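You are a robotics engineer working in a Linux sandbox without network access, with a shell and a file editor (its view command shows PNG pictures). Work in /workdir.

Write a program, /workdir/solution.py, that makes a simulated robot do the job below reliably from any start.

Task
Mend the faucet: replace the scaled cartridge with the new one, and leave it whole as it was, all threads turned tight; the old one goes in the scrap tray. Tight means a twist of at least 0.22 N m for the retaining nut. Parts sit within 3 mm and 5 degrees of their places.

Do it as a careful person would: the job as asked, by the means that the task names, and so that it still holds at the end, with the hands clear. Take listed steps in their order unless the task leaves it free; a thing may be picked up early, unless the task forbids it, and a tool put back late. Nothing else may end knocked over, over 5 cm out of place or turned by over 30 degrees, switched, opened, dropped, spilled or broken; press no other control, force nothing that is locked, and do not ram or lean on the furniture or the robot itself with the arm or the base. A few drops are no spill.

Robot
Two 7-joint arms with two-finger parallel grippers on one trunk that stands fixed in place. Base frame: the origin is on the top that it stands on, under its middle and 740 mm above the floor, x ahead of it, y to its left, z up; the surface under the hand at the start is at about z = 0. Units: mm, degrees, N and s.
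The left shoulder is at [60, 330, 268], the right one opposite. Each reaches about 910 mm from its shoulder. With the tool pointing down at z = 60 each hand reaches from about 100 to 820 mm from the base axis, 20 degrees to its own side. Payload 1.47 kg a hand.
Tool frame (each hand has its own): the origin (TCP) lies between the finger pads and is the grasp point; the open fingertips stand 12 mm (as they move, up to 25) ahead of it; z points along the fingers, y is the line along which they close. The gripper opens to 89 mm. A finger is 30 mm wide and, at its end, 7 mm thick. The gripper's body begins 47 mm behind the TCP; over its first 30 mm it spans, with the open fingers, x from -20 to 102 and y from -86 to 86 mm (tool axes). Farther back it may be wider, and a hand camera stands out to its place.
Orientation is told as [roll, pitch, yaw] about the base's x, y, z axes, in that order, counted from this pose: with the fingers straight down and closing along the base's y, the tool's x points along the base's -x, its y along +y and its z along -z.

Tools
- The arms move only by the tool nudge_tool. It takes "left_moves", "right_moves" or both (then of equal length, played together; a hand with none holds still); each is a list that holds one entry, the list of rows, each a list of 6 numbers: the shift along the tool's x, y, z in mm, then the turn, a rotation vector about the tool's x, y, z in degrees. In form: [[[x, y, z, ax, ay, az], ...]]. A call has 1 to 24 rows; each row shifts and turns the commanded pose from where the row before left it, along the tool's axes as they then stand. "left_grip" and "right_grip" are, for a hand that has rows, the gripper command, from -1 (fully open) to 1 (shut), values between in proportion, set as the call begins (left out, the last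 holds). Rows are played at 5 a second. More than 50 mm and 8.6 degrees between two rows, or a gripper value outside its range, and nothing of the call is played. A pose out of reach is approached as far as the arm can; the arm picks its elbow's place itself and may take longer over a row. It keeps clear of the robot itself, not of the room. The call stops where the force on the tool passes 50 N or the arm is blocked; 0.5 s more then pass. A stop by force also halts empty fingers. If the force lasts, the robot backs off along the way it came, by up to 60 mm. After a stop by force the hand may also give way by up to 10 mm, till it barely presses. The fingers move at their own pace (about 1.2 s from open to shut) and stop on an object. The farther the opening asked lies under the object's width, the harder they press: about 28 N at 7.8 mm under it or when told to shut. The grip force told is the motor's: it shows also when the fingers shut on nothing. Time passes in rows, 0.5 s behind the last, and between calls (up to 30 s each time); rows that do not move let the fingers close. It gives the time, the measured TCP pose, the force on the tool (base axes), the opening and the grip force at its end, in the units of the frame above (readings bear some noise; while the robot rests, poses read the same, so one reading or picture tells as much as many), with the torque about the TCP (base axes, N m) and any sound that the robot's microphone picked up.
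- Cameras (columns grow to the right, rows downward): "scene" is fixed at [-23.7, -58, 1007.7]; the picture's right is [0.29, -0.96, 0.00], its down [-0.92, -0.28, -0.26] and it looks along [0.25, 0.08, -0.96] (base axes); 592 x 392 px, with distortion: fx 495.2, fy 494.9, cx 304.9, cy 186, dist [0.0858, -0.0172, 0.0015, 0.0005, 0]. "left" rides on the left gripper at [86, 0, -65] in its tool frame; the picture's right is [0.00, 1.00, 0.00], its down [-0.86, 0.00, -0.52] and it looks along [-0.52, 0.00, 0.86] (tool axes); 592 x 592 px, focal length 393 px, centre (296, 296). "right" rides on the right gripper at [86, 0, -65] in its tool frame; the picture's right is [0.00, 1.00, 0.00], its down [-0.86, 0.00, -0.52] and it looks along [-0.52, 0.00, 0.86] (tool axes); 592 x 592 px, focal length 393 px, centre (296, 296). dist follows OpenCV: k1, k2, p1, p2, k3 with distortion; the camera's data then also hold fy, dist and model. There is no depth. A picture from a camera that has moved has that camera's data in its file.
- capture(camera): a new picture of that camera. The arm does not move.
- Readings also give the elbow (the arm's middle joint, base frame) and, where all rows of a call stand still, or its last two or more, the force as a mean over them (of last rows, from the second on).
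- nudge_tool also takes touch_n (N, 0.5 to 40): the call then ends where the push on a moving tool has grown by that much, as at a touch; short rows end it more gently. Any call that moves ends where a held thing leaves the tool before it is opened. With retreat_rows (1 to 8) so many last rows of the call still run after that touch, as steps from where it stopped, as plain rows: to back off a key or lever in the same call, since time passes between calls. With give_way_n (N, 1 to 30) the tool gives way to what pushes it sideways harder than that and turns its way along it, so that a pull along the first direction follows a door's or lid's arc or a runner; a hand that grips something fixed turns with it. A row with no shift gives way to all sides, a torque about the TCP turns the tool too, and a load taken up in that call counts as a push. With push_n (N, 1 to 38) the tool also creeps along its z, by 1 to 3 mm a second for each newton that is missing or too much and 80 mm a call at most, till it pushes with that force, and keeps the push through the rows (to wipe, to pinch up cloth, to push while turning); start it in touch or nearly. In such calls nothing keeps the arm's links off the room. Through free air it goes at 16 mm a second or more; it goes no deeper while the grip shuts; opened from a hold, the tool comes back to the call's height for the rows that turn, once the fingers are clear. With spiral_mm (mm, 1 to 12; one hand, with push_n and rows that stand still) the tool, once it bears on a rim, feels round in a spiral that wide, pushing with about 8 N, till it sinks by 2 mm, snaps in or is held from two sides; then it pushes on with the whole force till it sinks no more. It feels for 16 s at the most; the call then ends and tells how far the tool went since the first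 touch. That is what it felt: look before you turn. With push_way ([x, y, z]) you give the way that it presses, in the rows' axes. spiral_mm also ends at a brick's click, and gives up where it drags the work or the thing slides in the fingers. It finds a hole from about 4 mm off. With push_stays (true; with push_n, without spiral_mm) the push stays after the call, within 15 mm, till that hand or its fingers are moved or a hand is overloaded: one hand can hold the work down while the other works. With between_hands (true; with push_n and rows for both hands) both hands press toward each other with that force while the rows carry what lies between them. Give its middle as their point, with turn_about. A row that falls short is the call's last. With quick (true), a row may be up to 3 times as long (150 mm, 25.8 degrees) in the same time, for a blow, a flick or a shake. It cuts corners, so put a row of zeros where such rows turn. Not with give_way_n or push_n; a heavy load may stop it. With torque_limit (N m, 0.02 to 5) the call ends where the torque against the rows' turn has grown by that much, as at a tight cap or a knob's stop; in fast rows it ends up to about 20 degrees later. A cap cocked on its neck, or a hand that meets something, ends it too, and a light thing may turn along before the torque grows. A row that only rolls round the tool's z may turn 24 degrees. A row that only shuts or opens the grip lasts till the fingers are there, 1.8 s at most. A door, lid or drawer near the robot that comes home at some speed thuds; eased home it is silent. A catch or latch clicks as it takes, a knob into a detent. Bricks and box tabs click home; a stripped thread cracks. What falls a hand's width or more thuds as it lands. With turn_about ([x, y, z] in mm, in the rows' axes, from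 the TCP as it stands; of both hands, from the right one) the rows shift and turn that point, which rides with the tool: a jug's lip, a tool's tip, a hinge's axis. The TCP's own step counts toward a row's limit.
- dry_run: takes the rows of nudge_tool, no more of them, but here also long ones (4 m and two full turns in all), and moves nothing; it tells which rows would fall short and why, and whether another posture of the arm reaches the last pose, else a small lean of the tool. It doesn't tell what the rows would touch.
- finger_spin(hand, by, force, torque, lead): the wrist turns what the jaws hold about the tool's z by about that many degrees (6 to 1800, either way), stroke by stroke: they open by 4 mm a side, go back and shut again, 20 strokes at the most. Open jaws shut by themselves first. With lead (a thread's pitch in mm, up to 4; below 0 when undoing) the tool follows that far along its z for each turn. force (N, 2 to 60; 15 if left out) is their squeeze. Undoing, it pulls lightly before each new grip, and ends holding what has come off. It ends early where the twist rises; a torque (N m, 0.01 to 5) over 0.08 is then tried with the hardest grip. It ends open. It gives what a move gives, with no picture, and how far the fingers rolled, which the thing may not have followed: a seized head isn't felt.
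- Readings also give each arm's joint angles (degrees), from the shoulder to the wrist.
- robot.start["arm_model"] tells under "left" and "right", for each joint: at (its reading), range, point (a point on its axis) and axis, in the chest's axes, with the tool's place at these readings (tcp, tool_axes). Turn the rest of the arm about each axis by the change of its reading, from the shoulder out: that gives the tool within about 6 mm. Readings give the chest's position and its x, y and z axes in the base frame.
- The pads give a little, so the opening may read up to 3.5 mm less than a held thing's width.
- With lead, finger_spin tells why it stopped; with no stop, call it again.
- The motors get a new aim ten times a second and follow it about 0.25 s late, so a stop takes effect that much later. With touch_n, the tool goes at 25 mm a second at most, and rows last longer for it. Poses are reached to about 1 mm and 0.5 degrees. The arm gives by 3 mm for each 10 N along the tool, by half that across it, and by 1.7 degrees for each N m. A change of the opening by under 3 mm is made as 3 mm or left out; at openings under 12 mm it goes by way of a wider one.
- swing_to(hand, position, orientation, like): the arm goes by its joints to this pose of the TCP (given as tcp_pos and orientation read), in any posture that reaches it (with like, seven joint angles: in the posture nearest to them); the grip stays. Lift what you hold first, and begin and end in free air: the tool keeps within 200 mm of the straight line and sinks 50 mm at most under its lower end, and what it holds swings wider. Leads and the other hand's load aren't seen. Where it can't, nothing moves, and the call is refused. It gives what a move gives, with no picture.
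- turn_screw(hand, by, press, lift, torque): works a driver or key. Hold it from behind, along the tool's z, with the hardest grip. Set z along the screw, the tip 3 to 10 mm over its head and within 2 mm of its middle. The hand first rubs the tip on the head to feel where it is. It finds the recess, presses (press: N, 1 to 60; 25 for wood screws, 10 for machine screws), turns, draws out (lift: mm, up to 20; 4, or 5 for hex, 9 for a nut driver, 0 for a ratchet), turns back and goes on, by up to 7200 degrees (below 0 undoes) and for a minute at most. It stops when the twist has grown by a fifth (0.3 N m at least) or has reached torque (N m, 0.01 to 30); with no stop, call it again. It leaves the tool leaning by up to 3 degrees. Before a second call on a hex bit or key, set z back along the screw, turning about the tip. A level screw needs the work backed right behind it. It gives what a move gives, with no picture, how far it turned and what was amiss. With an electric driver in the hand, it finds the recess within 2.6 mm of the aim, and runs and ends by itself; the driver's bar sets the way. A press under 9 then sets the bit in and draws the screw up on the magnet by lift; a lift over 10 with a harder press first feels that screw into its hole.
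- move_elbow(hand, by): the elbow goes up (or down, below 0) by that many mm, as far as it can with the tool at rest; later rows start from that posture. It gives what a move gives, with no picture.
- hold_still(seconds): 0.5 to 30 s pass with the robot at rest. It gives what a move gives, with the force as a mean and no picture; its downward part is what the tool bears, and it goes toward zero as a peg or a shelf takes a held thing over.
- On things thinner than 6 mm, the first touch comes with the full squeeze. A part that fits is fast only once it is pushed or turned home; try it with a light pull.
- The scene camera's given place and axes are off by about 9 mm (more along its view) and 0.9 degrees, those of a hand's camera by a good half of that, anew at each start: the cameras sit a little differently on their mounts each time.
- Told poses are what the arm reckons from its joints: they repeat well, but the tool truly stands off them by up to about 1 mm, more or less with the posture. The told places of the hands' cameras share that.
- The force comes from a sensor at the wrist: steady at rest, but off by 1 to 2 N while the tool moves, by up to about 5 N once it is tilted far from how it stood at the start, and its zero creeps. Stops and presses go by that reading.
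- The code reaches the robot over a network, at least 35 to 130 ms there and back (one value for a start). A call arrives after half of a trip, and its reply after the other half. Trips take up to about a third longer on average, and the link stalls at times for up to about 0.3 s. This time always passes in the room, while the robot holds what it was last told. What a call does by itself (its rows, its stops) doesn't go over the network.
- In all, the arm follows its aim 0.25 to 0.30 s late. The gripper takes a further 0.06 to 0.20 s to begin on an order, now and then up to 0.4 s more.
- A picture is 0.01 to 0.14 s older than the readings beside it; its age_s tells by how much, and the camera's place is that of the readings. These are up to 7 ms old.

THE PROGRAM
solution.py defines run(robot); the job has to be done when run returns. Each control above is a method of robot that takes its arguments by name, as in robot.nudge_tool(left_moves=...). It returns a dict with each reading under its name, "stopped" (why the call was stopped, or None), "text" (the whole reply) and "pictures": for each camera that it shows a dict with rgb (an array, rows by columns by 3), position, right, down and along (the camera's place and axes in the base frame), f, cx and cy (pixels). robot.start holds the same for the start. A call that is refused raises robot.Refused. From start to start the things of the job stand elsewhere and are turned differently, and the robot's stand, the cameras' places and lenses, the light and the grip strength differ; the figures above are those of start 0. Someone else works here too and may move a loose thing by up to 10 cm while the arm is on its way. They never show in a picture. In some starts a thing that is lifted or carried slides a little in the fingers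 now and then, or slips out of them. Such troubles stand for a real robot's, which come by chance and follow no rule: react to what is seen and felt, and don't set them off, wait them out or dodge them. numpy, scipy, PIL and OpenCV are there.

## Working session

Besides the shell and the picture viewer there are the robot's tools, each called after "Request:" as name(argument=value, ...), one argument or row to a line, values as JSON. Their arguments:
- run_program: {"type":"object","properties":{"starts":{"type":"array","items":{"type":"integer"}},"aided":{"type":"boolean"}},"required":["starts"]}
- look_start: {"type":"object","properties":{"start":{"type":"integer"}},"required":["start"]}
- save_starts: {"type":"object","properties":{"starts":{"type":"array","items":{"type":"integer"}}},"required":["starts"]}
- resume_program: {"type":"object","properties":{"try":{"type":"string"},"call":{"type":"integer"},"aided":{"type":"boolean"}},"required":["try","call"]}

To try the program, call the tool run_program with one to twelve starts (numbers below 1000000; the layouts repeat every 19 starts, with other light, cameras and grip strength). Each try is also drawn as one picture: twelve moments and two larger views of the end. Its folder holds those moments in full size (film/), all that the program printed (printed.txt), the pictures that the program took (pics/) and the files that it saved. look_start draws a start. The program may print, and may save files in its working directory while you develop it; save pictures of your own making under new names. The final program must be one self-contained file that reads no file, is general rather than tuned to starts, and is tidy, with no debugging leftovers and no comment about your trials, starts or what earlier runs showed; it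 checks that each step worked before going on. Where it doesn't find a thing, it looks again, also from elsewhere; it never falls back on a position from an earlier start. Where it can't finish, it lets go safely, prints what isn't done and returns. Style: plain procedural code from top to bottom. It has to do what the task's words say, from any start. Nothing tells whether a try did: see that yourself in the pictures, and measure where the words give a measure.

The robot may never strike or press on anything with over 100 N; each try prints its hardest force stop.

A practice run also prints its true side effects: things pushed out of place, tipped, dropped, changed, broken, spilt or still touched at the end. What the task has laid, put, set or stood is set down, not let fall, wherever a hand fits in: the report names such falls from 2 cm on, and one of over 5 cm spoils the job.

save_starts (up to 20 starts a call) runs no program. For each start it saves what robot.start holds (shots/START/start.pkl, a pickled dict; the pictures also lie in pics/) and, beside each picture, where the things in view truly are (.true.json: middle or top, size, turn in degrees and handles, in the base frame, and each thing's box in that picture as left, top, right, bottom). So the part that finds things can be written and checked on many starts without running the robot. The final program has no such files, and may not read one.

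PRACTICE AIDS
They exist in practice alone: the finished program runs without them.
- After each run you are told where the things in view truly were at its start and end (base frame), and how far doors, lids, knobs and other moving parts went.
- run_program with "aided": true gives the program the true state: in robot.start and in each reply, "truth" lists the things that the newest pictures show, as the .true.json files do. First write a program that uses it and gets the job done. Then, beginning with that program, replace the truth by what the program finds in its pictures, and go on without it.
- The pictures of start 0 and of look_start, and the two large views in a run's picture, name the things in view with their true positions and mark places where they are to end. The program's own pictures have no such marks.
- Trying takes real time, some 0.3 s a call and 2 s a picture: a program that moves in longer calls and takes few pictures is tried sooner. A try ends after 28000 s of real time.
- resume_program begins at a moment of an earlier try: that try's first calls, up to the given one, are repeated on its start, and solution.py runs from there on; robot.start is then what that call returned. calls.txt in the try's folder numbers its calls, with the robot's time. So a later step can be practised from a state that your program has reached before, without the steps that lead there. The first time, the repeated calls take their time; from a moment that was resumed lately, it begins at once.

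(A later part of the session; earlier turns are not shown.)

Request:
resume_program(
  try="013_start0",
  call=309,
  aided=true,
)

```text
start 0: the program ran to its end; ended at 474 s after 28 calls; force stops 0; side effects: none; picture: runs/014_start0/film.png
truly, at the start (base frame, mm): cartridge middle [229.0, 243.0, 37.0], turned -45.0 degrees; dome cover middle [203.0, 0.0, 97.0], turned -70.0 degrees; faucet lever middle [214.0, -32.0, 119.0], turned -70.0 degrees; faucet scrap top [253.0, -255.0, 4.0], turned -70.0 degrees; leaflet middle [531.0, 85.0, 133.0], turned -87.0 degrees; scrap tray middle [253.0, -255.0, 13.0], turned -70.0 degrees
truly, at the end (base frame, mm): cartridge middle [203.0, 1.0, 83.0], turned -70.0 degrees; retaining nut middle [203.0, 0.0, 91.0], turned -33.0 degrees; dome cover middle [307.0, -37.0, 9.0], turned -70.0 degrees; faucet lever middle [342.0, 91.0, 12.0], turned -70.0 degrees; scaled cartridge middle [255.0, -254.0, 41.0], turned -70.0 degrees; faucet scrap top [253.0, -255.0, 4.0], turned -70.0 degrees; scrap tray middle [253.0, -255.0, 13.0], turned -70.0 degrees; leaflet middle [531.0, 85.0, 133.0], turned -87.0 degrees
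20.0]
    retaining nut [203.0, 0.0, 91.0] -33.0 0 [80.0, 102.0]
    dome cover [307.0, -37.0, 9.0] -70.0 0 [0.0, 18.0]
    faucet lever [342.0, 91.0, 12.0] -70.0 0 [0.0, 24.0]
p6 t 456.9 p [234.3, -13.2, 112.0] o [-0.1, -0.4, 109.6] F [-1.25, 2.44, 7.57] T [0.17, 0.16, -0.01] w 0.0 16.7 q7 -6.4
turn t 458.5 p [234.6, -13.3, 104.4] o [0.1, -0.1, 49.2] F [-1.2, 0.8, 3.9] T [0.05, 0.09, -0.02] w 0.0 17.3 q7 -66.9
turn t 460.1 p [237.5, -17.0, 101.5] o [-0.5, -0.8, -10.7] F [6.5, -7.6, 2.0] T [-0.14, -0.04, 0.04] w 0.0 16.9 q7 -126.6
turn t 461.7 p [237.4, -17.2, 96.0] o [0.4, -0.8, -59.7] F [5.5, -7.9, 1.0] T [-0.13, -0.08, 0.05] w 0.0 16.7 q7 -175.4
   >> left hand out of reach, approached as far as the arm can: row 5 (row 5: joint 7 at its end (1 is at the shoulder); short by 0.0 mm and 11.0 degrees)
    cartridge [203.0, 1.0, 83.0] -70.0 0 [46.0, 120.0]
    retaining nut [203.0, 0.0, 91.0] -33.0 0 [80.0, 102.0]
    dome cover [307.0, -37.0, 9.0] -70.0 0 [0.0, 18.0]
    faucet lever [342.0, 91.0, 12.0] -70.0 0 [0.0, 24.0]
pull t 462.9 p [237.6, -16.5, 96.1] o [0.1, -1.1, -59.8] F [7.02, -7.8, -0.03] T [-0.13, -0.12, 0.03] w 0.0 17.3 q7 -176.0
pull t 464.1 p [237.6, -16.5, 96.1] o [0.2, -1.0, -59.8] F [6.92, -7.76, -1.67] T [-0.15, -0.14, 0.03] w 0.0 16.5 q7 -176.0
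pull t 465.3 p [237.6, -16.4, 96.2] o [0.2, -1.1, -59.8] F [7.35, -8.7, -3.71] T [-0.17, -0.17, 0.04] w 0.0 16.8 q7 -175.9
pull t 466.5 p [237.6, -16.4, 96.2] o [0.2, -1.1, -59.8] F [7.4, -8.78, -3.85] T [-0.17, -0.15, 0.04] w 0.0 16.5 q7 -175.9
pull t 467.7 p [238.0, -15.6, 97.1] o [0.2, -1.1, -59.8] F [7.89, -8.48, -4.82] T [-0.18, -0.18, 0.03] w 0.0 16.7 q7 -175.9
pull t 468.9 p [238.0, -15.6, 97.1] o [0.2, -1.1, -59.8] F [7.89, -8.49, -4.8] T [-0.19, -0.2, 0.03] w 0.0 16.5 q7 -175.9
pull t 470.1 p [238.1, -15.1, 97.8] o [0.3, -1.1, -59.8] F [10.25, -8.92, -7.13] T [-0.22, -0.26, 0.01] w 0.0 16.8 q7 -175.7
pull t 471.3 p [238.1, -15.2, 97.9] o [0.3, -1.1, -59.8] F [9.62, -8.15, -7.45] T [-0.22, -0.27, 0.01] w 0.0 16.4 q7 -175.7
pull t 472.5 p [238.1, -15.2, 98.6] o [0.4, -1.1, -59.8] F [9.78, -7.99, -7.8] T [-0.2, -0.27, 0.01] w 0.0 16.1 q7 -175.7
pull t 473.7 p [238.2, -14.1, 100.7] o [0.4, -0.9, -59.8] F [9.55, -6.32, -5.97] T [-0.09, -0.21, -0.04] w 0.0 16.8 q7 -175.8
    cartridge [203.0, 1.0, 83.0] -70.0 0 [46.0, 120.0]
    retaining nut [203.0, 0.0, 91.0] -33.0 0 [80.0, 102.0]
    dome cover [307.0, -37.0, 9.0] -70.0 0 [0.0, 18.0]
    faucet lever [342.0, 91.0, 12.0] -70.0 0 [0.0, 24.0]
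```

View /workdir/dev/m.png

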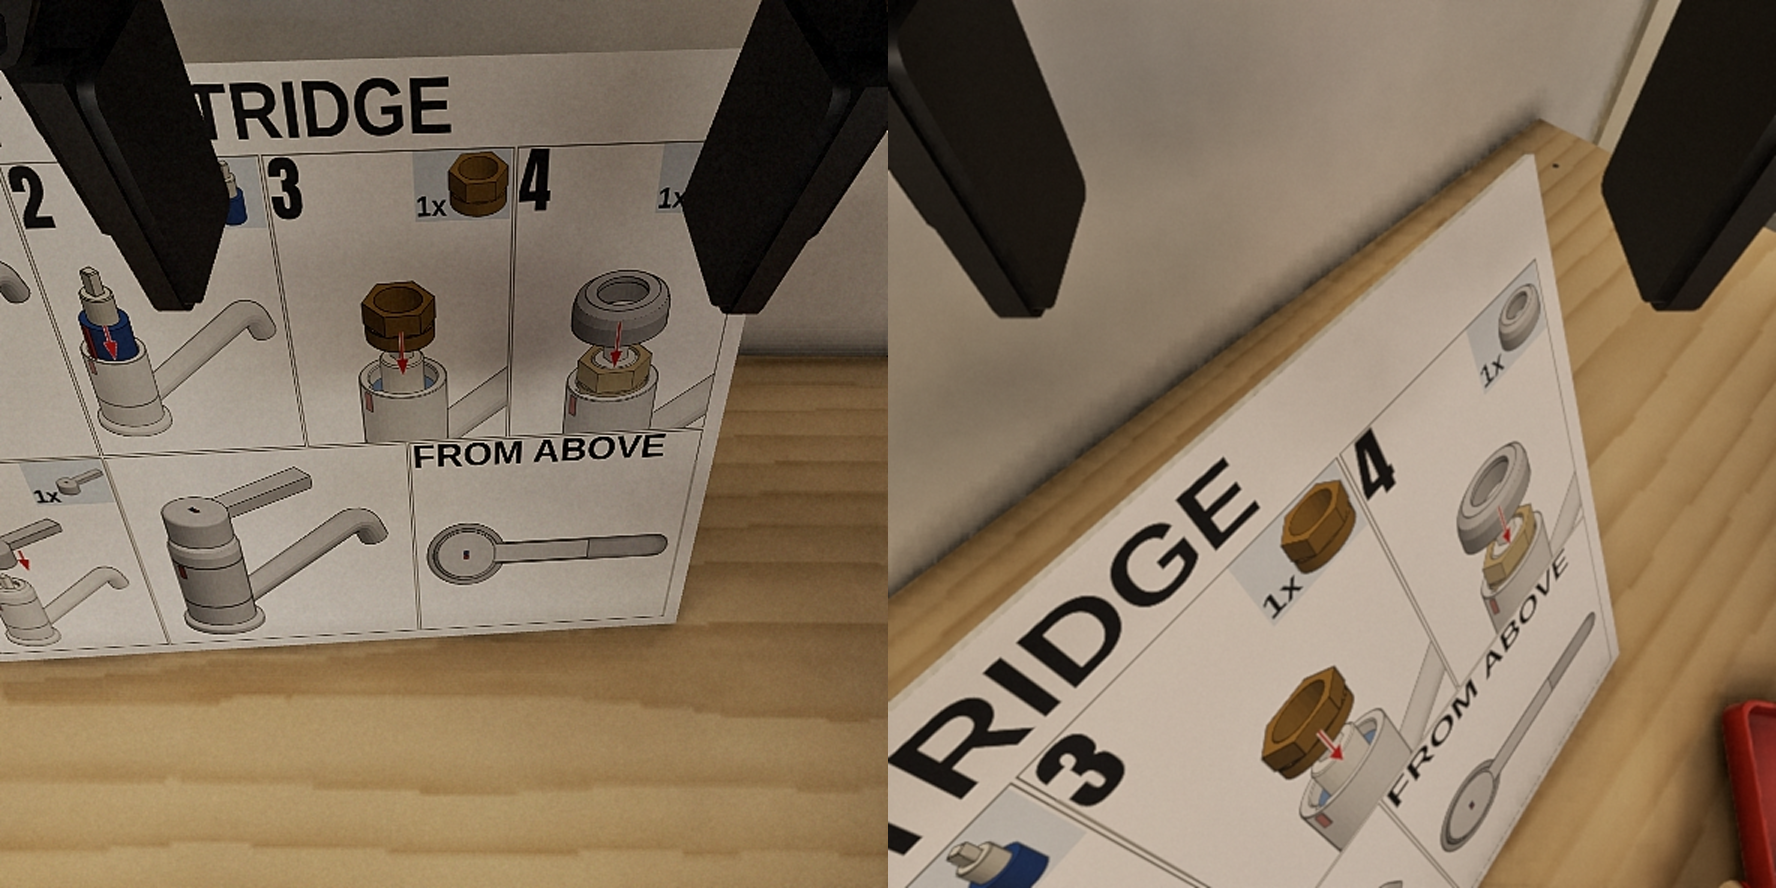

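```bash
cd /workdir; r=$(ls -d runs/* | tail -1); head -8 $r/printed.txt | cut -c1-220; sed -n 290,310p $r/calls.txt | tr '\n' ';'; ls $r $r/film $r/pics
```

```text
 t 442.2 p [234.3, -13.1, 111.9] o [-0.1, -0.6, 109.6] F [-1.83, 4.42, 11.97] T [0.28, 0.19, -0.03] w 0.0 17.0 q7 -6.4
    cartridge [203.0, 1.0, 83.0] -70.0 0 [46.0, 120.0]
    retaining nut [203.0, 0.0, 91.0] -33.0 0 [80.0, 102.0]
    dome cover [307.0, -37.0, 9.0] -70.0 0 [0.0, 18.0]
    faucet lever [342.0, 91.0, 12.0] -70.0 0 [0.0, 24.0]
push t 443.5 p [234.3, -13.1, 111.9] o [0.0, -0.6, 109.6] F [-2.28, 5.34, 14.25] T [0.34, 0.22, -0.02] w 0.0 16.4 q7 -6.5
push t 444.7 p [234.3, -13.2, 111.8] o [0.0, -0.7, 109.6] F [-2.76, 6.38, 16.6] T [0.38, 0.25, -0.02] w 0.0 16.6 q7 -6.5
push t 445.9 p [234.4, -13.2, 111.8] o [0.0, -0.8, 109.6] F [-3.23, 7.39, 18.86] T [0.44, 0.28, -0.02] w 0.0 17.0 q7 -6.5
290 414.8 s nudge_tool;291 414.8 s capture;292 416.0 s nudge_tool;293 417.6 s nudge_tool;294 419.2 s nudge_tool;295 421.4 s nudge_tool;296 423.3 s nudge_tool;297 425.6 s nudge_tool;298 427.1 s nudge_tool;299 427.9 s nudge_tool;300 428.0 s capture;301 432.7 s nudge_tool;302 433.9 s nudge_tool;303 435.1 s nudge_tool;304 436.3 s nudge_tool;305 437.5 s nudge_tool;306 438.7 s nudge_tool;307 439.9 s nudge_tool;308 441.1 s nudge_tool;309 442.2 s nudge_tool;310 442.3 s capture;runs/014_start0:
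a0.pkl
a0.png
a1.pkl
a1.png
a2.pkl
a2.png
a3.pkl
a3.png
calls.txt
film
film.png
pics
printed.txt
solution.py

runs/014_start0/film:
00_415s.png
01_415s.png
02_437s.png
03_437s.png
04_437s.png
05_437s.png
06_462s.png
07_462s.png
08_462s.png
09_462s.png
10_474s.png
11_474s.png

runs/014_start0/pics:
366_left.json
366_left.png
377_left.json
377_left.png
383_left.json
383_left.png
394_left.json
394_left.png
```

Request:
resume_program(
  try="013_start0",
  call=308,
  aided=true,
)

```text
start 0: the program ran to its end; ended at 477 s after 32 calls; force stops 1, the hardest at 50 N; side effects: faucet dome is still touched; picture: runs/015_start0/film.png
truly, at the start (base frame, mm): cartridge middle [229.0, 243.0, 37.0], turned -45.0 degrees; dome cover middle [203.0, 0.0, 97.0], turned -70.0 degrees; faucet lever middle [214.0, -32.0, 119.0], turned -70.0 degrees; faucet scrap top [253.0, -255.0, 4.0], turned -70.0 degrees; leaflet middle [531.0, 85.0, 133.0], turned -87.0 degrees; scrap tray middle [253.0, -255.0, 13.0], turned -70.0 degrees
truly, at the end (base frame, mm): cartridge middle [203.0, 1.0, 83.0], turned -70.0 degrees; retaining nut middle [203.0, 0.0, 91.0], turned -33.0 degrees; dome cover middle [203.0, 0.0, 97.0], turned -104.0 degrees; faucet lever middle [342.0, 91.0, 12.0], turned -70.0 degrees; scaled cartridge middle [255.0, -254.0, 41.0], turned -70.0 degrees; faucet scrap top [253.0, -255.0, 4.0], turned -70.0 degrees; scrap tray middle [253.0, -255.0, 13.0], turned -70.0 degrees; leaflet middle [531.0, 85.0, 133.0], turned -87.0 degrees
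7.8 q7 -120.3
   >> heard: pop
turn t 465.2 p [203.3, -1.0, 104.7] o [0.3, -0.1, -56.1] F [-0.6, 0.4, 1.0] T [-0.12, 0.39, -0.23] w 46.9 27.5 q7 -166.0
   >> heard: snap
   >> stops so far: 1, the hardest at 50 N
   >> stopped in row 5 (left hand): the force on the tool passed its limit at 50 N (the readings are from after the stop); the commanded pose is now the measured one
    cartridge [203.0, 1.0, 83.0] -70.0 0 [46.0, 120.0]
    retaining nut [203.0, 0.0, 91.0] -33.0 0 [80.0, 102.0]
    dome cover [203.0, 0.0, 97.0] -104.0 0 [88.0, 106.0]
    faucet lever [342.0, 91.0, 12.0] -70.0 0 [0.0, 24.0]
pull t 466.5 p [203.2, -0.9, 104.9] o [0.3, -0.1, -55.9] F [0.37, -1.0, -2.36] T [-0.27, 0.36, -0.04] w 46.9 28.4 q7 -165.8
   >> stops so far: 1, the hardest at 50 N
pull t 467.9 p [203.2, -0.8, 105.2] o [0.2, -0.1, -55.9] F [-0.04, -0.41, -2.41] T [-0.13, 0.35, -0.11] w 46.9 28.4 q7 -166.0
   >> stops so far: 1, the hardest at 50 N
pull t 469.0 p [203.1, -0.7, 105.4] o [0.3, -0.1, -55.9] F [0.42, -1.41, -5.67] T [0.1, -0.22, 0.24] w 46.9 28.3 q7 -165.8
   >> stops so far: 1, the hardest at 50 N
pull t 470.2 p [203.1, -0.7, 105.6] o [0.3, -0.1, -55.9] F [-0.03, -0.49, -5.33] T [0.01, 0.02, 0.15] w 46.9 27.7 q7 -165.8
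   >> stops so far: 1, the hardest at 50 N
pull t 471.4 p [202.9, -0.6, 105.9] o [0.3, -0.1, -55.9] F [0.48, -1.79, -9.01] T [-0.12, 0.22, -0.09] w 46.9 28.0 q7 -165.7
   >> stops so far: 1, the hardest at 50 N
pull t 472.6 p [202.9, -0.6, 106.0] o [0.3, 0.0, -55.9] F [0.01, 0.31, -11.13] T [0.02, 0.06, -0.01] w 46.9 27.5 q7 -165.7
   >> stops so far: 1, the hardest at 50 N
pull t 473.8 p [202.9, -0.6, 106.1] o [0.3, 0.1, -55.9] F [-0.37, 1.89, -11.3] T [0.12, -0.13, 0.21] w 46.9 28.0 q7 -165.8
   >> stops so far: 1, the hardest at 50 N
pull t 475.0 p [202.9, -0.6, 106.2] o [0.3, 0.0, -55.9] F [0.24, 0.55, -14.47] T [-0.05, 0.15, -0.05] w 46.9 28.0 q7 -165.7
   >> stops so far: 1, the hardest at 50 N
pull t 476.2 p [202.9, -0.6, 106.3] o [0.3, 0.0, -55.9] F [0.84, -0.9, -17.46] T [0.01, 0.0, 0.01] w 46.9 28.0 q7 -165.7
   >> stops so far: 1, the hardest at 50 N
pull t 477.4 p [202.9, -0.6, 106.3] o [0.3, 0.0, -55.9] F [0.9, -0.95, -17.66] T [0.0, -0.01, 0.03] w 46.9 27.6 q7 -165.7
   >> stops so far: 1, the hardest at 50 N
    cartridge [203.0, 1.0, 83.0] -70.0 0 [46.0, 120.0]
    retaining nut [203.0, 0.0, 91.0] -33.0 0 [80.0, 102.0]
    dome cover [203.0, 0.0, 97.0] -104.0 0 [88.0, 106.0]
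    faucet lever [342.0, 91.0, 12.0] -70.0 0 [0.0, 24.0]
```

```bash
cd /workdir; ls; ls runs; cat dev/lib0.py; cat dev/e11.py; head -80 runs/015_start0/printed.txt
```

```text
dev
pics
runs
shots
solution.py
start0
002_start0
003_start0
004_start0
005_start0
006_start0
007_start0
008_start0
009_start0
010_start0
011_start0
012_start0
013_start0
014_start0
015_start0
import numpy as np, cv2, pickle, time
from scipy.spatial.transform import Rotation as Rot

DOWN = np.diag([-1.0, 1.0, -1.0])
S = {}

def axes_of(rpy):
    return Rot.from_euler('xyz', rpy, degrees=True).as_matrix() @ DOWN
def rpy_of(R):
    return Rot.from_matrix(R @ DOWN).as_euler('xyz', degrees=True)
def down(yaw, tilt=0.0):
    # tilt>0: fingers lean toward the tool's -x... (about tool y)
    return axes_of([0, 0, yaw]) @ Rot.from_euler('y', tilt, degrees=True).as_matrix()
def pose(h):
    r = S['r']
    return np.array(r[h + '_tcp_pos'], float), axes_of(r[h + '_orientation'])
def note(r, tag=''):
    S['r'] = r
    return r
def show(h, tag=''):
    r = S['r']
    print(tag, 't', r['time'], 'p', r[h+'_tcp_pos'], 'o', r[h+'_orientation'], 'F', r[h+'_force'], 'T', r[h+'_ft_torque'], 'w', r[h+'_grip_width'], r[h+'_finger_force'], 'q', r[h+'_joint angles'], 'stop', r['stopped'], flush=True)
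def rows_to(p0, R0, p1, R1, step=40.0, turn=8.0):
    rv = Rot.from_matrix(R0.T @ R1).as_rotvec()
    n = int(max(1, np.ceil(np.linalg.norm(p1 - p0) / step), np.ceil(np.degrees(np.linalg.norm(rv)) / turn)))
    rows = []
    for i in range(n):
        R = R0 @ Rot.from_rotvec(rv * i / n).as_matrix()
        rows.append([float(v) for v in np.r_[R.T @ (p1 - p0) / n, np.degrees(rv) / n]])
    return rows
def nudge(robot, h, rows, grip=None, **kw):
    a = {h + '_moves': [rows]}
    if grip is not None: a[h + '_grip'] = grip
    return note(robot.nudge_tool(**a, **kw))
def move(robot, h, p, R=None, step=40.0, turn=8.0, grip=None, **kw):
    p0, R0 = pose(h)
    rows = rows_to(p0, R0, np.array(p, float), R0 if R is None else R, step, turn)
    for i in range(0, len(rows), 24):
        r = nudge(robot, h, rows[i:i + 24], grip, **kw)
        if r['stopped']: break
    return r
def view_pose(target, yaw, tilt, dist):
    R = down(yaw, tilt)
    along = R @ np.array([-0.5165, 0, 0.8562])
    cam = np.array(target, float) - dist * along
    return cam - R @ np.array([86, 0, -65.0]), R
def snap(robot, cam, name):
    r = robot.capture(camera=cam)
    pic = r['pictures'][cam]
    pickle.dump(dict(pic=pic, r={k: v for k, v in S['r'].items() if k != 'pictures'}, truth=r.get('truth')), open(f'{name}.pkl', 'wb'))
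    cv2.imwrite(f'{name}.png', pic['rgb'][:, :, ::-1])
    return r
def gcmd(w):
    return float(np.clip(1 - 2 * w / 88.8, -1, 1))
Z=[0.0]*6
def grip(robot,h,w):
    return nudge(robot,h,[Z],gcmd(w))
def turn_to(robot,h,yaw,p=None):
    p0,R0=pose(h); y0=rpy_of(R0)[2]
    return move(robot,h,p0 if p is None else p,down(yaw))
def truth(r):
    for o in r.get('truth') or []: print('   ',o)
def truth(r):
    for o in r.get('truth') or []:
        if not any(k in o["name"] for k in ("leaflet","scrap","scaled")): print('   ',o['name'],o['centre'],o['yaw'],o['tilt'],o['foot_top_z'])
def extra(r):
    skip=('time','left_','right_','chest','left joints','right joints')
    for l in r['text'].split('\n'):
        if not l.startswith(skip): print('   >>',l)
def show(h, tag=''):
    r = S['r']
    print(tag, 't', r['time'], 'p', r[h+'_tcp_pos'], 'o', r[h+'_orientation'], 'F', r.get(h+'_mean force',r[h+'_force']), 'T', r[h+'_ft_torque'], 'w', r[h+'_grip_width'], r[h+'_finger_force'], 'q7', r[h+'_joint angles'][6], flush=True)
    extra(r)
def run(robot):
    note(robot.start)
    h='left'
    show(h)
    truth(snap(robot,h,'a0'))
    for i in range(14):
        r=nudge(robot,h,[[0,0,0.8,0,0,0],Z,Z]); show(h,'push')
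        if r['left_mean force'][2]>30: break
    truth(snap(robot,h,'a1'))
    r=nudge(robot,h,[Z]*10,push_n=6); show(h,'p6')
    for i in range(3):
        r=nudge(robot,h,[[0,0,0,0,0,12]]*5,push_n=6); show(h,'turn')
    truth(snap(robot,h,'a2'))
    for i in range(10):
        r=nudge(robot,h,[[0,0,-0.8,0,0,0],Z,Z]); show(h,'pull')
    truth(snap(robot,h,'a3'))
 t 440.9 p [203.2, -1.2, 116.4] o [0.0, 0.0, 109.5] F [-1.39, 2.59, 7.43] T [0.0, 0.04, 0.0] w 45.2 27.8 q7 -2.9
    cartridge [203.0, 1.0, 83.0] -70.0 0 [46.0, 120.0]
    retaining nut [203.0, 0.0, 91.0] -33.0 0 [80.0, 102.0]
    dome cover [203.0, 0.0, 98.0] -70.0 0 [89.0, 107.0]
    faucet lever [342.0, 91.0, 12.0] -70.0 0 [0.0, 24.0]
push t 442.2 p [203.2, -1.3, 116.4] o [0.0, 0.0, 109.5] F [-1.46, 2.54, 7.49] T [0.0, 0.03, 0.0] w 45.2 27.2 q7 -2.9
push t 443.4 p [203.3, -1.1, 116.3] o [0.1, 0.1, 109.4] F [-3.1, 1.38, 9.07] T [0.0, 0.06, 0.0] w 45.2 27.5 q7 -3.1
push t 444.6 p [203.3, -1.4, 116.3] o [0.0, 0.0, 109.5] F [-2.38, 4.83, 12.21] T [0.06, 0.06, 0.0] w 45.2 27.5 q7 -2.9
push t 445.8 p [203.2, -1.4, 116.3] o [0.0, 0.1, 109.5] F [-2.27, 4.26, 13.71] T [0.07, 0.07, 0.0] w 45.2 27.8 q7 -2.9
push t 447.0 p [203.4, -1.4, 116.2] o [0.1, 0.1, 109.4] F [-4.12, 4.54, 15.71] T [0.1, 0.11, 0.0] w 45.2 28.0 q7 -3.1
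push t 448.2 p [203.4, -1.4, 116.2] o [0.1, 0.1, 109.4] F [-4.31, 4.58, 15.96] T [0.09, 0.1, 0.0] w 45.2 27.2 q7 -3.1
push t 449.4 p [203.3, -1.5, 116.1] o [0.0, 0.1, 109.5] F [-3.11, 6.05, 18.11] T [0.13, 0.1, 0.0] w 45.2 27.5 q7 -2.9
push t 450.6 p [203.0, -0.8, 115.3] o [0.0, 0.0, 109.5] F [-5.43, 8.16, 19.93] T [0.12, 0.09, 0.03] w 45.2 27.4 q7 -2.9
   >> heard: snap
push t 451.8 p [203.0, -0.8, 115.3] o [0.1, 0.0, 109.5] F [-6.23, 9.18, 22.19] T [0.15, 0.15, 0.01] w 45.2 27.2 q7 -3.1
push t 453.0 p [203.1, -1.0, 115.0] o [0.1, -0.1, 109.4] F [-6.35, 9.61, 23.51] T [0.2, 0.2, 0.0] w 45.2 27.4 q7 -3.1
push t 454.2 p [203.1, -1.0, 114.9] o [0.1, -0.1, 109.4] F [-6.37, 9.63, 23.68] T [0.2, 0.18, -0.01] w 45.2 27.2 q7 -3.1
push t 455.4 p [203.6, -2.2, 111.6] o [0.1, 0.1, 109.4] F [-4.68, 5.03, 17.62] T [0.14, 0.14, -0.01] w 45.2 27.6 q7 -3.2
push t 456.6 p [203.6, -2.2, 111.6] o [0.1, 0.1, 109.5] F [-4.82, 5.04, 17.67] T [0.15, 0.14, 0.01] w 45.2 26.8 q7 -3.1
push t 457.7 p [203.6, -2.2, 111.6] o [0.1, 0.0, 109.5] F [-5.7, 6.93, 20.8] T [0.17, 0.15, 0.03] w 45.2 27.4 q7 -3.1
    cartridge [203.0, 1.0, 83.0] -70.0 0 [46.0, 120.0]
    retaining nut [203.0, 0.0, 91.0] -33.0 0 [80.0, 102.0]
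    dome cover [203.0, 0.0, 97.0] -71.0 0 [88.0, 106.0]
    faucet lever [342.0, 91.0, 12.0] -70.0 0 [0.0, 24.0]
p6 t 460.4 p [203.6, -2.2, 111.7] o [0.1, 0.1, 109.5] F [-2.75, -0.18, 6.3] T [0.01, 0.07, 0.03] w 45.2 27.2 q7 -3.1
turn t 462.0 p [202.5, -0.3, 109.1] o [0.0, 0.2, 50.2] F [-4.2, 1.2, 4.7] T [0.02, 0.12, 0.32] w 46.9 28.4 q7 -61.7
turn t 463.6 p [203.3, -0.2, 107.1] o [-0.1, 0.2, -9.0] F [-0.8, 2.0, 1.0] T [-0.09, 0.12, 0.5] w 46.9 27.8 q7 -120.3
   >> heard: pop
turn t 465.2 p [203.3, -1.0, 104.7] o [0.3, -0.1, -56.1] F [-0.6, 0.4, 1.0] T [-0.12, 0.39, -0.23] w 46.9 27.5 q7 -166.0
   >> heard: snap
   >> stops so far: 1, the hardest at 50 N
   >> stopped in row 5 (left hand): the force on the tool passed its limit at 50 N (the readings are from after the stop); the commanded pose is now the measured one
    cartridge [203.0, 1.0, 83.0] -70.0 0 [46.0, 120.0]
    retaining nut [203.0, 0.0, 91.0] -33.0 0 [80.0, 102.0]
    dome cover [203.0, 0.0, 97.0] -104.0 0 [88.0, 106.0]
    faucet lever [342.0, 91.0, 12.0] -70.0 0 [0.0, 24.0]
pull t 466.5 p [203.2, -0.9, 104.9] o [0.3, -0.1, -55.9] F [0.37, -1.0, -2.36] T [-0.27, 0.36, -0.04] w 46.9 28.4 q7 -165.8
   >> stops so far: 1, the hardest at 50 N
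pull t 467.9 p [203.2, -0.8, 105.2] o [0.2, -0.1, -55.9] F [-0.04, -0.41, -2.41] T [-0.13, 0.35, -0.11] w 46.9 28.4 q7 -166.0
   >> stops so far: 1, the hardest at 50 N
pull t 469.0 p [203.1, -0.7, 105.4] o [0.3, -0.1, -55.9] F [0.42, -1.41, -5.67] T [0.1, -0.22, 0.24] w 46.9 28.3 q7 -165.8
   >> stops so far: 1, the hardest at 50 N
pull t 470.2 p [203.1, -0.7, 105.6] o [0.3, -0.1, -55.9] F [-0.03, -0.49, -5.33] T [0.01, 0.02, 0.15] w 46.9 27.7 q7 -165.8
   >> stops so far: 1, the hardest at 50 N
pull t 471.4 p [202.9, -0.6, 105.9] o [0.3, -0.1, -55.9] F [0.48, -1.79, -9.01] T [-0.12, 0.22, -0.09] w 46.9 28.0 q7 -165.7
   >> stops so far: 1, the hardest at 50 N
pull t 472.6 p [202.9, -0.6, 106.0] o [0.3, 0.0, -55.9] F [0.01, 0.31, -11.13] T [0.02, 0.06, -0.01] w 46.9 27.5 q7 -165.7
   >> stops so far: 1, the hardest at 50 N
pull t 473.8 p [202.9, -0.6, 106.1] o [0.3, 0.1, -55.9] F [-0.37, 1.89, -11.3] T [0.12, -0.13, 0.21] w 46.9 28.0 q7 -165.8
   >> stops so far: 1, the hardest at 50 N
pull t 475.0 p [202.9, -0.6, 106.2] o [0.3, 0.0, -55.9] F [0.24, 0.55, -14.47] T [-0.05, 0.15, -0.05] w 46.9 28.0 q7 -165.7
   >> stops so far: 1, the hardest at 50 N
pull t 476.2 p [202.9, -0.6, 106.3] o [0.3, 0.0, -55.9] F [0.84, -0.9, -17.46] T [0.01, 0.0, 0.01] w 46.9 28.0 q7 -165.7
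   >> stops so far: 1, the hardest at 50 N
pull t 477.4 p [202.9, -0.6, 106.3] o [0.3, 0.0, -55.9] F [0.9, -0.95, -17.66] T [0.0, -0.01, 0.03] w 46.9 27.6 q7 -165.7
   >> stops so far: 1, the hardest at 50 N
    cartridge [203.0, 1.0, 83.0] -70.0 0 [46.0, 120.0]
    retaining nut [203.0, 0.0, 91.0] -33.0 0 [80.0, 102.0]
    dome cover [203.0, 0.0, 97.0] -104.0 0 [88.0, 106.0]
    faucet lever [342.0, 91.0, 12.0] -70.0 0 [0.0, 24.0]
```

```bash
cd /workdir; ls runs/002_start0 runs/005_start0 runs/009_start0; python3 - <<'E'
import json,glob
for s in range(19):
    d={}
    for c in ('scene','left','right'):
        for o in json.load(open(f'shots/{s}/pics/000_{c}.true.json'))['things']:
            d[o['name']]=o
    print(s)
    for k,o in d.items(): print('   ',k,o['centre'],o['size'],o['yaw'])
E
```

```text
runs/002_start0:
a0.pkl
a0.png
a1.pkl
a1.png
a10.pkl
a10.png
a11.pkl
a11.png
a2.pkl
a2.png
a3.pkl
a3.png
a4.pkl
a4.png
a5.pkl
a5.png
a6.pkl
a6.png
a7.pkl
a7.png
a8.pkl
a8.png
a9.pkl
a9.png
calls.txt
film
film.png
pics
printed.txt
s.pkl
s.png
solution.py

runs/005_start0:
a0.pkl
a0.png
b0.pkl
b0.png
b1.pkl
b1.png
b2.pkl
b2.png
b3.pkl
b3.png
calls.txt
film
film.png
pics
printed.txt
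solution.py

runs/009_start0:
a0.pkl
a0.png
a1.pkl
a1.png
a2.pkl
a2.png
a3.pkl
a3.png
b0.pkl
b0.png
b1.pkl
b1.png
b2.pkl
b2.png
b3.pkl
b3.png
b4.pkl
b4.png
calls.txt
film
film.png
pics
printed.txt
solution.py
0
    cartridge [229.0, 243.0, 37.0] [38.0, 35.0, 74.0] -45.0
    dome cover [203.0, 0.0, 97.0] [45.0, 45.0, 18.0] -70.0
    faucet lever [214.0, -32.0, 119.0] [109.0, 42.0, 24.0] -70.0Traceback (most recent call last):
  File "<stdin>", line 8, in <module>
KeyError: 'centre'
```

```bash
cd /workdir; cat dev/mont.py; python3 dev/mont.py /tmp/m.png 4 440 runs/002_start0/a{0,1,2,3,4,5,6,7}.png runs/002_start0/a{8,9,10,11}.png
```

```text
import sys, cv2, numpy as np
# usage: mont.py out cols size files...
out, cols, size = sys.argv[1], int(sys.argv[2]), int(sys.argv[3])
ims=[]
for f in sys.argv[4:]:
    i=cv2.imread(f)
    s=size/max(i.shape[:2]); i=cv2.resize(i,None,fx=s,fy=s,interpolation=cv2.INTER_AREA if s<1 else cv2.INTER_CUBIC)
    c=np.zeros((size,size,3),np.uint8); c[:i.shape[0],:i.shape[1]]=i[:size,:size]
    cv2.putText(c,'/'.join(f.split('/')[-2:])[-30:],(5,16),0,.5,(0,0,255),1); ims.append(c)
while len(ims)%cols: ims.append(np.zeros_like(ims[0]))
cv2.imwrite(out,np.vstack([np.hstack(ims[i:i+cols]) for i in range(0,len(ims),cols)]))
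```

```bash
cd /workdir; cat shots/0/pics/000_scene.true.json; python3 - <<'E'
import json,glob
for s in range(19):
    d={}
    for c in ('scene','left','right'):
        for o in json.load(open(f'shots/{s}/pics/000_{c}.true.json'))['things']:
            d[o['name']]=o
    print(s)
    for k,o in d.items(): print('   ',k,o.get('centre',o.get('top')),o.get('size'),o.get('yaw'))
E
```

```text
{"time_s": 0.0, "things": [{"name": "cartridge", "centre": [229.0, 243.0, 37.0], "size": [38.0, 35.0, 74.0], "yaw": -45.0, "tilt": 0, "foot_top_z": [0.0, 74.0], "box": [196, 147, 217, 168]}, {"name": "dome cover", "centre": [203.0, 0.0, 97.0], "size": [45.0, 45.0, 18.0], "yaw": -70.0, "tilt": 0, "foot_top_z": [88.0, 106.0], "box": [301, 189, 326, 205]}, {"name": "faucet lever", "centre": [214.0, -32.0, 119.0], "size": [109.0, 42.0, 24.0], "yaw": -70.0, "tilt": 0, "foot_top_z": [107.0, 131.0], "box": [302, 178, 361, 202]}, {"name": "faucet scrap", "top": [253.0, -255.0, 4.0], "size": [124.0, 94.0], "yaw": -70.0}, {"name": "leaflet", "centre": [531.0, 85.0, 133.0], "size": [420.0, 193.0, 265.0], "yaw": -87.0, "tilt": 0, "foot_top_z": [0.0, 265.0], "box": [216, -22, 449, 117]}, {"name": "scrap tray", "centre": [253.0, -255.0, 13.0], "size": [130.0, 100.0, 25.0], "yaw": -70.0, "tilt": 0, "foot_top_z": [0.0, 25.0], "box": [404, 189, 476, 242]}]}0
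    cartridge [229.0, 243.0, 37.0] [38.0, 35.0, 74.0] -45.0
    dome cover [203.0, 0.0, 97.0] [45.0, 45.0, 18.0] -70.0
    faucet lever [214.0, -32.0, 119.0] [109.0, 42.0, 24.0] -70.0
    faucet scrap [253.0, -255.0, 4.0] [124.0, 94.0] -70.0
    leaflet [531.0, 85.0, 133.0] [420.0, 193.0, 265.0] -87.0
    scrap tray [253.0, -255.0, 13.0] [130.0, 100.0, 25.0] -70.0
1
    cartridge [18.0, 143.0, 37.0] [38.0, 35.0, 74.0] 105.0
    dome cover [203.0, 100.0, 97.0] [45.0, 45.0, 18.0] -70.0
    faucet lever [214.0, 68.0, 119.0] [109.0, 42.0, 24.0] -70.0
    faucet scrap [216.0, -139.0, 4.0] [124.0, 94.0] -115.0
    leaflet [501.0, 62.0, 133.0] [420.0, 193.0, 265.0] -100.0
    scrap tray [216.0, -139.0, 13.0] [130.0, 100.0, 25.0] -115.0
2
    cartridge [202.0, 329.0, 37.0] [38.0, 35.0, 74.0] 22.0
    dome cover [285.0, 210.0, 97.0] [45.0, 45.0, 18.0] -115.0
    faucet lever [271.0, 180.0, 119.0] [109.0, 42.0, 24.0] -115.0
    leaflet [499.0, 65.0, 133.0] [420.0, 193.0, 265.0] -144.0
3
    cartridge [83.0, -133.0, 37.0] [38.0, 35.0, 74.0] -65.0
    dome cover [285.0, -210.0, 97.0] [45.0, 45.0, 18.0] -25.0
    faucet lever [315.0, -224.0, 119.0] [109.0, 42.0, 24.0] -25.0
    faucet scrap [372.0, -443.0, 4.0] [124.0, 94.0] -9.0
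    leaflet [605.0, -35.0, 133.0] [420.0, 193.0, 265.0] -41.0
    scrap tray [372.0, -443.0, 13.0] [130.0, 100.0, 25.0] -9.0
4
    cartridge [147.0, 125.0, 37.0] [38.0, 35.0, 74.0] 109.0
    dome cover [253.0, -150.0, 97.0] [45.0, 45.0, 18.0] -70.0
    faucet lever [264.0, -181.0, 119.0] [109.0, 42.0, 24.0] -70.0
    faucet scrap [191.0, -440.0, 4.0] [124.0, 94.0] -106.0
    leaflet [472.0, -172.0, 133.0] [420.0, 193.0, 265.0] -86.0
    scrap tray [191.0, -440.0, 13.0] [130.0, 100.0, 25.0] -106.0
5
    cartridge [213.0, 253.0, 37.0] [38.0, 35.0, 74.0] 46.0
    dome cover [203.0, 100.0, 97.0] [45.0, 45.0, 18.0] -70.0
    faucet lever [214.0, 68.0, 119.0] [109.0, 42.0, 24.0] -70.0
    faucet scrap [138.0, -85.0, 4.0] [124.0, 94.0] -93.0
    leaflet [505.0, 179.0, 133.0] [420.0, 193.0, 265.0] -101.0
    scrap tray [138.0, -85.0, 13.0] [130.0, 100.0, 25.0] -93.0
6
    cartridge [121.0, -156.0, 37.0] [38.0, 35.0, 74.0] 85.0
    dome cover [285.0, -210.0, 97.0] [45.0, 45.0, 18.0] -25.0
    faucet lever [315.0, -224.0, 119.0] [109.0, 42.0, 24.0] -25.0
    faucet scrap [355.0, -416.0, 4.0] [124.0, 94.0] -39.0
    leaflet [492.0, 16.0, 133.0] [420.0, 193.0, 265.0] -57.0
    scrap tray [355.0, -416.0, 13.0] [130.0, 100.0, 25.0] -39.0
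7
    cartridge [96.0, -53.0, 37.0] [38.0, 35.0, 74.0] 73.0
    dome cover [214.0, -139.0, 97.0] [45.0, 45.0, 18.0] -25.0
    faucet lever [245.0, -153.0, 119.0] [109.0, 42.0, 24.0] -25.0
    faucet scrap [377.0, -358.0, 4.0] [124.0, 94.0] -30.0
    leaflet [443.0, -47.0, 133.0] [420.0, 193.0, 265.0] -61.0
    scrap tray [377.0, -358.0, 13.0] [130.0, 100.0, 25.0] -30.0
8
    cartridge [42.0, 103.0, 37.0] [38.0, 35.0, 74.0] 54.0
    dome cover [214.0, -139.0, 97.0] [45.0, 45.0, 18.0] -25.0
    faucet lever [245.0, -153.0, 119.0] [109.0, 42.0, 24.0] -25.0
    faucet scrap [353.0, -282.0, 4.0] [124.0, 94.0] -10.0
    leaflet [363.0, 20.0, 133.0] [420.0, 193.0, 265.0] -42.0
    scrap tray [353.0, -282.0, 13.0] [130.0, 100.0, 25.0] -10.0
9
    cartridge [160.0, -72.0, 37.0] [38.0, 35.0, 74.0] 158.0
    dome cover [285.0, -210.0, 97.0] [45.0, 45.0, 18.0] -25.0
    faucet lever [315.0, -224.0, 119.0] [109.0, 42.0, 24.0] -25.0
    faucet scrap [387.0, -368.0, 4.0] [124.0, 94.0] -51.0
    leaflet [540.0, -91.0, 133.0] [420.0, 193.0, 265.0] -48.0
    scrap tray [387.0, -368.0, 13.0] [130.0, 100.0, 25.0] -51.0
10
    cartridge [235.0, -342.0, 37.0] [38.0, 35.0, 74.0] -104.0
    dome cover [285.0, -210.0, 97.0] [45.0, 45.0, 18.0] -25.0
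    faucet lever [315.0, -224.0, 119.0] [109.0, 42.0, 24.0] -25.0
    faucet scrap [425.0, -464.0, 4.0] [124.0, 94.0] -58.0
    leaflet [454.0, -28.0, 133.0] [420.0, 193.0, 265.0] -37.0
    scrap tray [425.0, -464.0, 13.0] [130.0, 100.0, 25.0] -58.0
11
    cartridge [79.0, 70.0, 37.0] [38.0, 35.0, 74.0] 79.0
    dome cover [214.0, -139.0, 97.0] [45.0, 45.0, 18.0] -25.0
    faucet lever [245.0, -153.0, 119.0] [109.0, 42.0, 24.0] -25.0
    faucet scrap [397.0, -349.0, 4.0] [124.0, 94.0] -18.0
    leaflet [367.0, 31.0, 133.0] [420.0, 193.0, 265.0] -44.0
    scrap tray [397.0, -349.0, 13.0] [130.0, 100.0, 25.0] -18.0
12
    cartridge [234.0, 259.0, 37.0] [38.0, 35.0, 74.0] 58.0
    dome cover [203.0, 100.0, 97.0] [45.0, 45.0, 18.0] -70.0
    faucet lever [214.0, 68.0, 119.0] [109.0, 42.0, 24.0] -70.0
    faucet scrap [222.0, -186.0, 4.0] [124.0, 94.0] -121.0
    leaflet [552.0, 48.0, 133.0] [420.0, 193.0, 265.0] -86.0
    scrap tray [222.0, -186.0, 13.0] [130.0, 100.0, 25.0] -121.0
13
    cartridge [186.0, 151.0, 37.0] [38.0, 35.0, 74.0] -98.0
    dome cover [253.0, -50.0, 97.0] [45.0, 45.0, 18.0] -70.0
    faucet lever [264.0, -82.0, 119.0] [109.0, 42.0, 24.0] -70.0
    faucet scrap [290.0, -281.0, 4.0] [124.0, 94.0] -76.0
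    leaflet [544.0, -121.0, 133.0] [420.0, 193.0, 265.0] -75.0
    scrap tray [290.0, -281.0, 13.0] [130.0, 100.0, 25.0] -76.0
14
    cartridge [134.0, -95.0, 37.0] [38.0, 35.0, 74.0] 156.0
    dome cover [285.0, -210.0, 97.0] [45.0, 45.0, 18.0] -25.0
    faucet lever [315.0, -224.0, 119.0] [109.0, 42.0, 24.0] -25.0
    faucet scrap [466.0, -390.0, 4.0] [124.0, 94.0] -68.0
    leaflet [423.0, -35.0, 133.0] [420.0, 193.0, 265.0] -38.0
    scrap tray [466.0, -390.0, 13.0] [130.0, 100.0, 25.0] -68.0
15
    cartridge [95.0, 72.0, 37.0] [38.0, 35.0, 74.0] -107.0
    dome cover [214.0, -139.0, 97.0] [45.0, 45.0, 18.0] -25.0
    faucet lever [245.0, -153.0, 119.0] [109.0, 42.0, 24.0] -25.0
    faucet scrap [333.0, -399.0, 4.0] [124.0, 94.0] -58.0
    leaflet [379.0, 9.0, 133.0] [420.0, 193.0, 265.0] -45.0
    scrap tray [333.0, -399.0, 13.0] [130.0, 100.0, 25.0] -58.0
16
    cartridge [256.0, 271.0, 37.0] [38.0, 35.0, 74.0] -66.0
    dome cover [253.0, 0.0, 97.0] [45.0, 45.0, 18.0] -70.0
    faucet lever [264.0, -31.0, 119.0] [109.0, 42.0, 24.0] -70.0
    faucet scrap [261.0, -284.0, 4.0] [124.0, 94.0] -77.0
    leaflet [577.0, 42.0, 133.0] [420.0, 193.0, 265.0] -78.0
    scrap tray [261.0, -284.0, 13.0] [130.0, 100.0, 25.0] -77.0
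17
    cartridge [162.0, -2.0, 37.0] [38.0, 35.0, 74.0] -174.0
    dome cover [214.0, -139.0, 97.0] [45.0, 45.0, 18.0] -25.0
    faucet lever [245.0, -153.0, 119.0] [109.0, 42.0, 24.0] -25.0
    faucet scrap [344.0, -264.0, 4.0] [124.0, 94.0] -37.0
    leaflet [471.0, -52.0, 133.0] [420.0, 193.0, 265.0] -37.0
    scrap tray [344.0, -264.0, 13.0] [130.0, 100.0, 25.0] -37.0
18
    cartridge [85.0, 23.0, 37.0] [38.0, 35.0, 74.0] -175.0
    dome cover [253.0, 0.0, 97.0] [45.0, 45.0, 18.0] -70.0
    faucet lever [264.0, -32.0, 119.0] [109.0, 42.0, 24.0] -70.0
    faucet scrap [267.0, -197.0, 4.0] [124.0, 94.0] -106.0
    scrap tray [267.0, -197.0, 13.0] [130.0, 100.0, 25.0] -106.0
    leaflet [537.0, -70.0, 133.0] [420.0, 193.0, 265.0] -99.0
```

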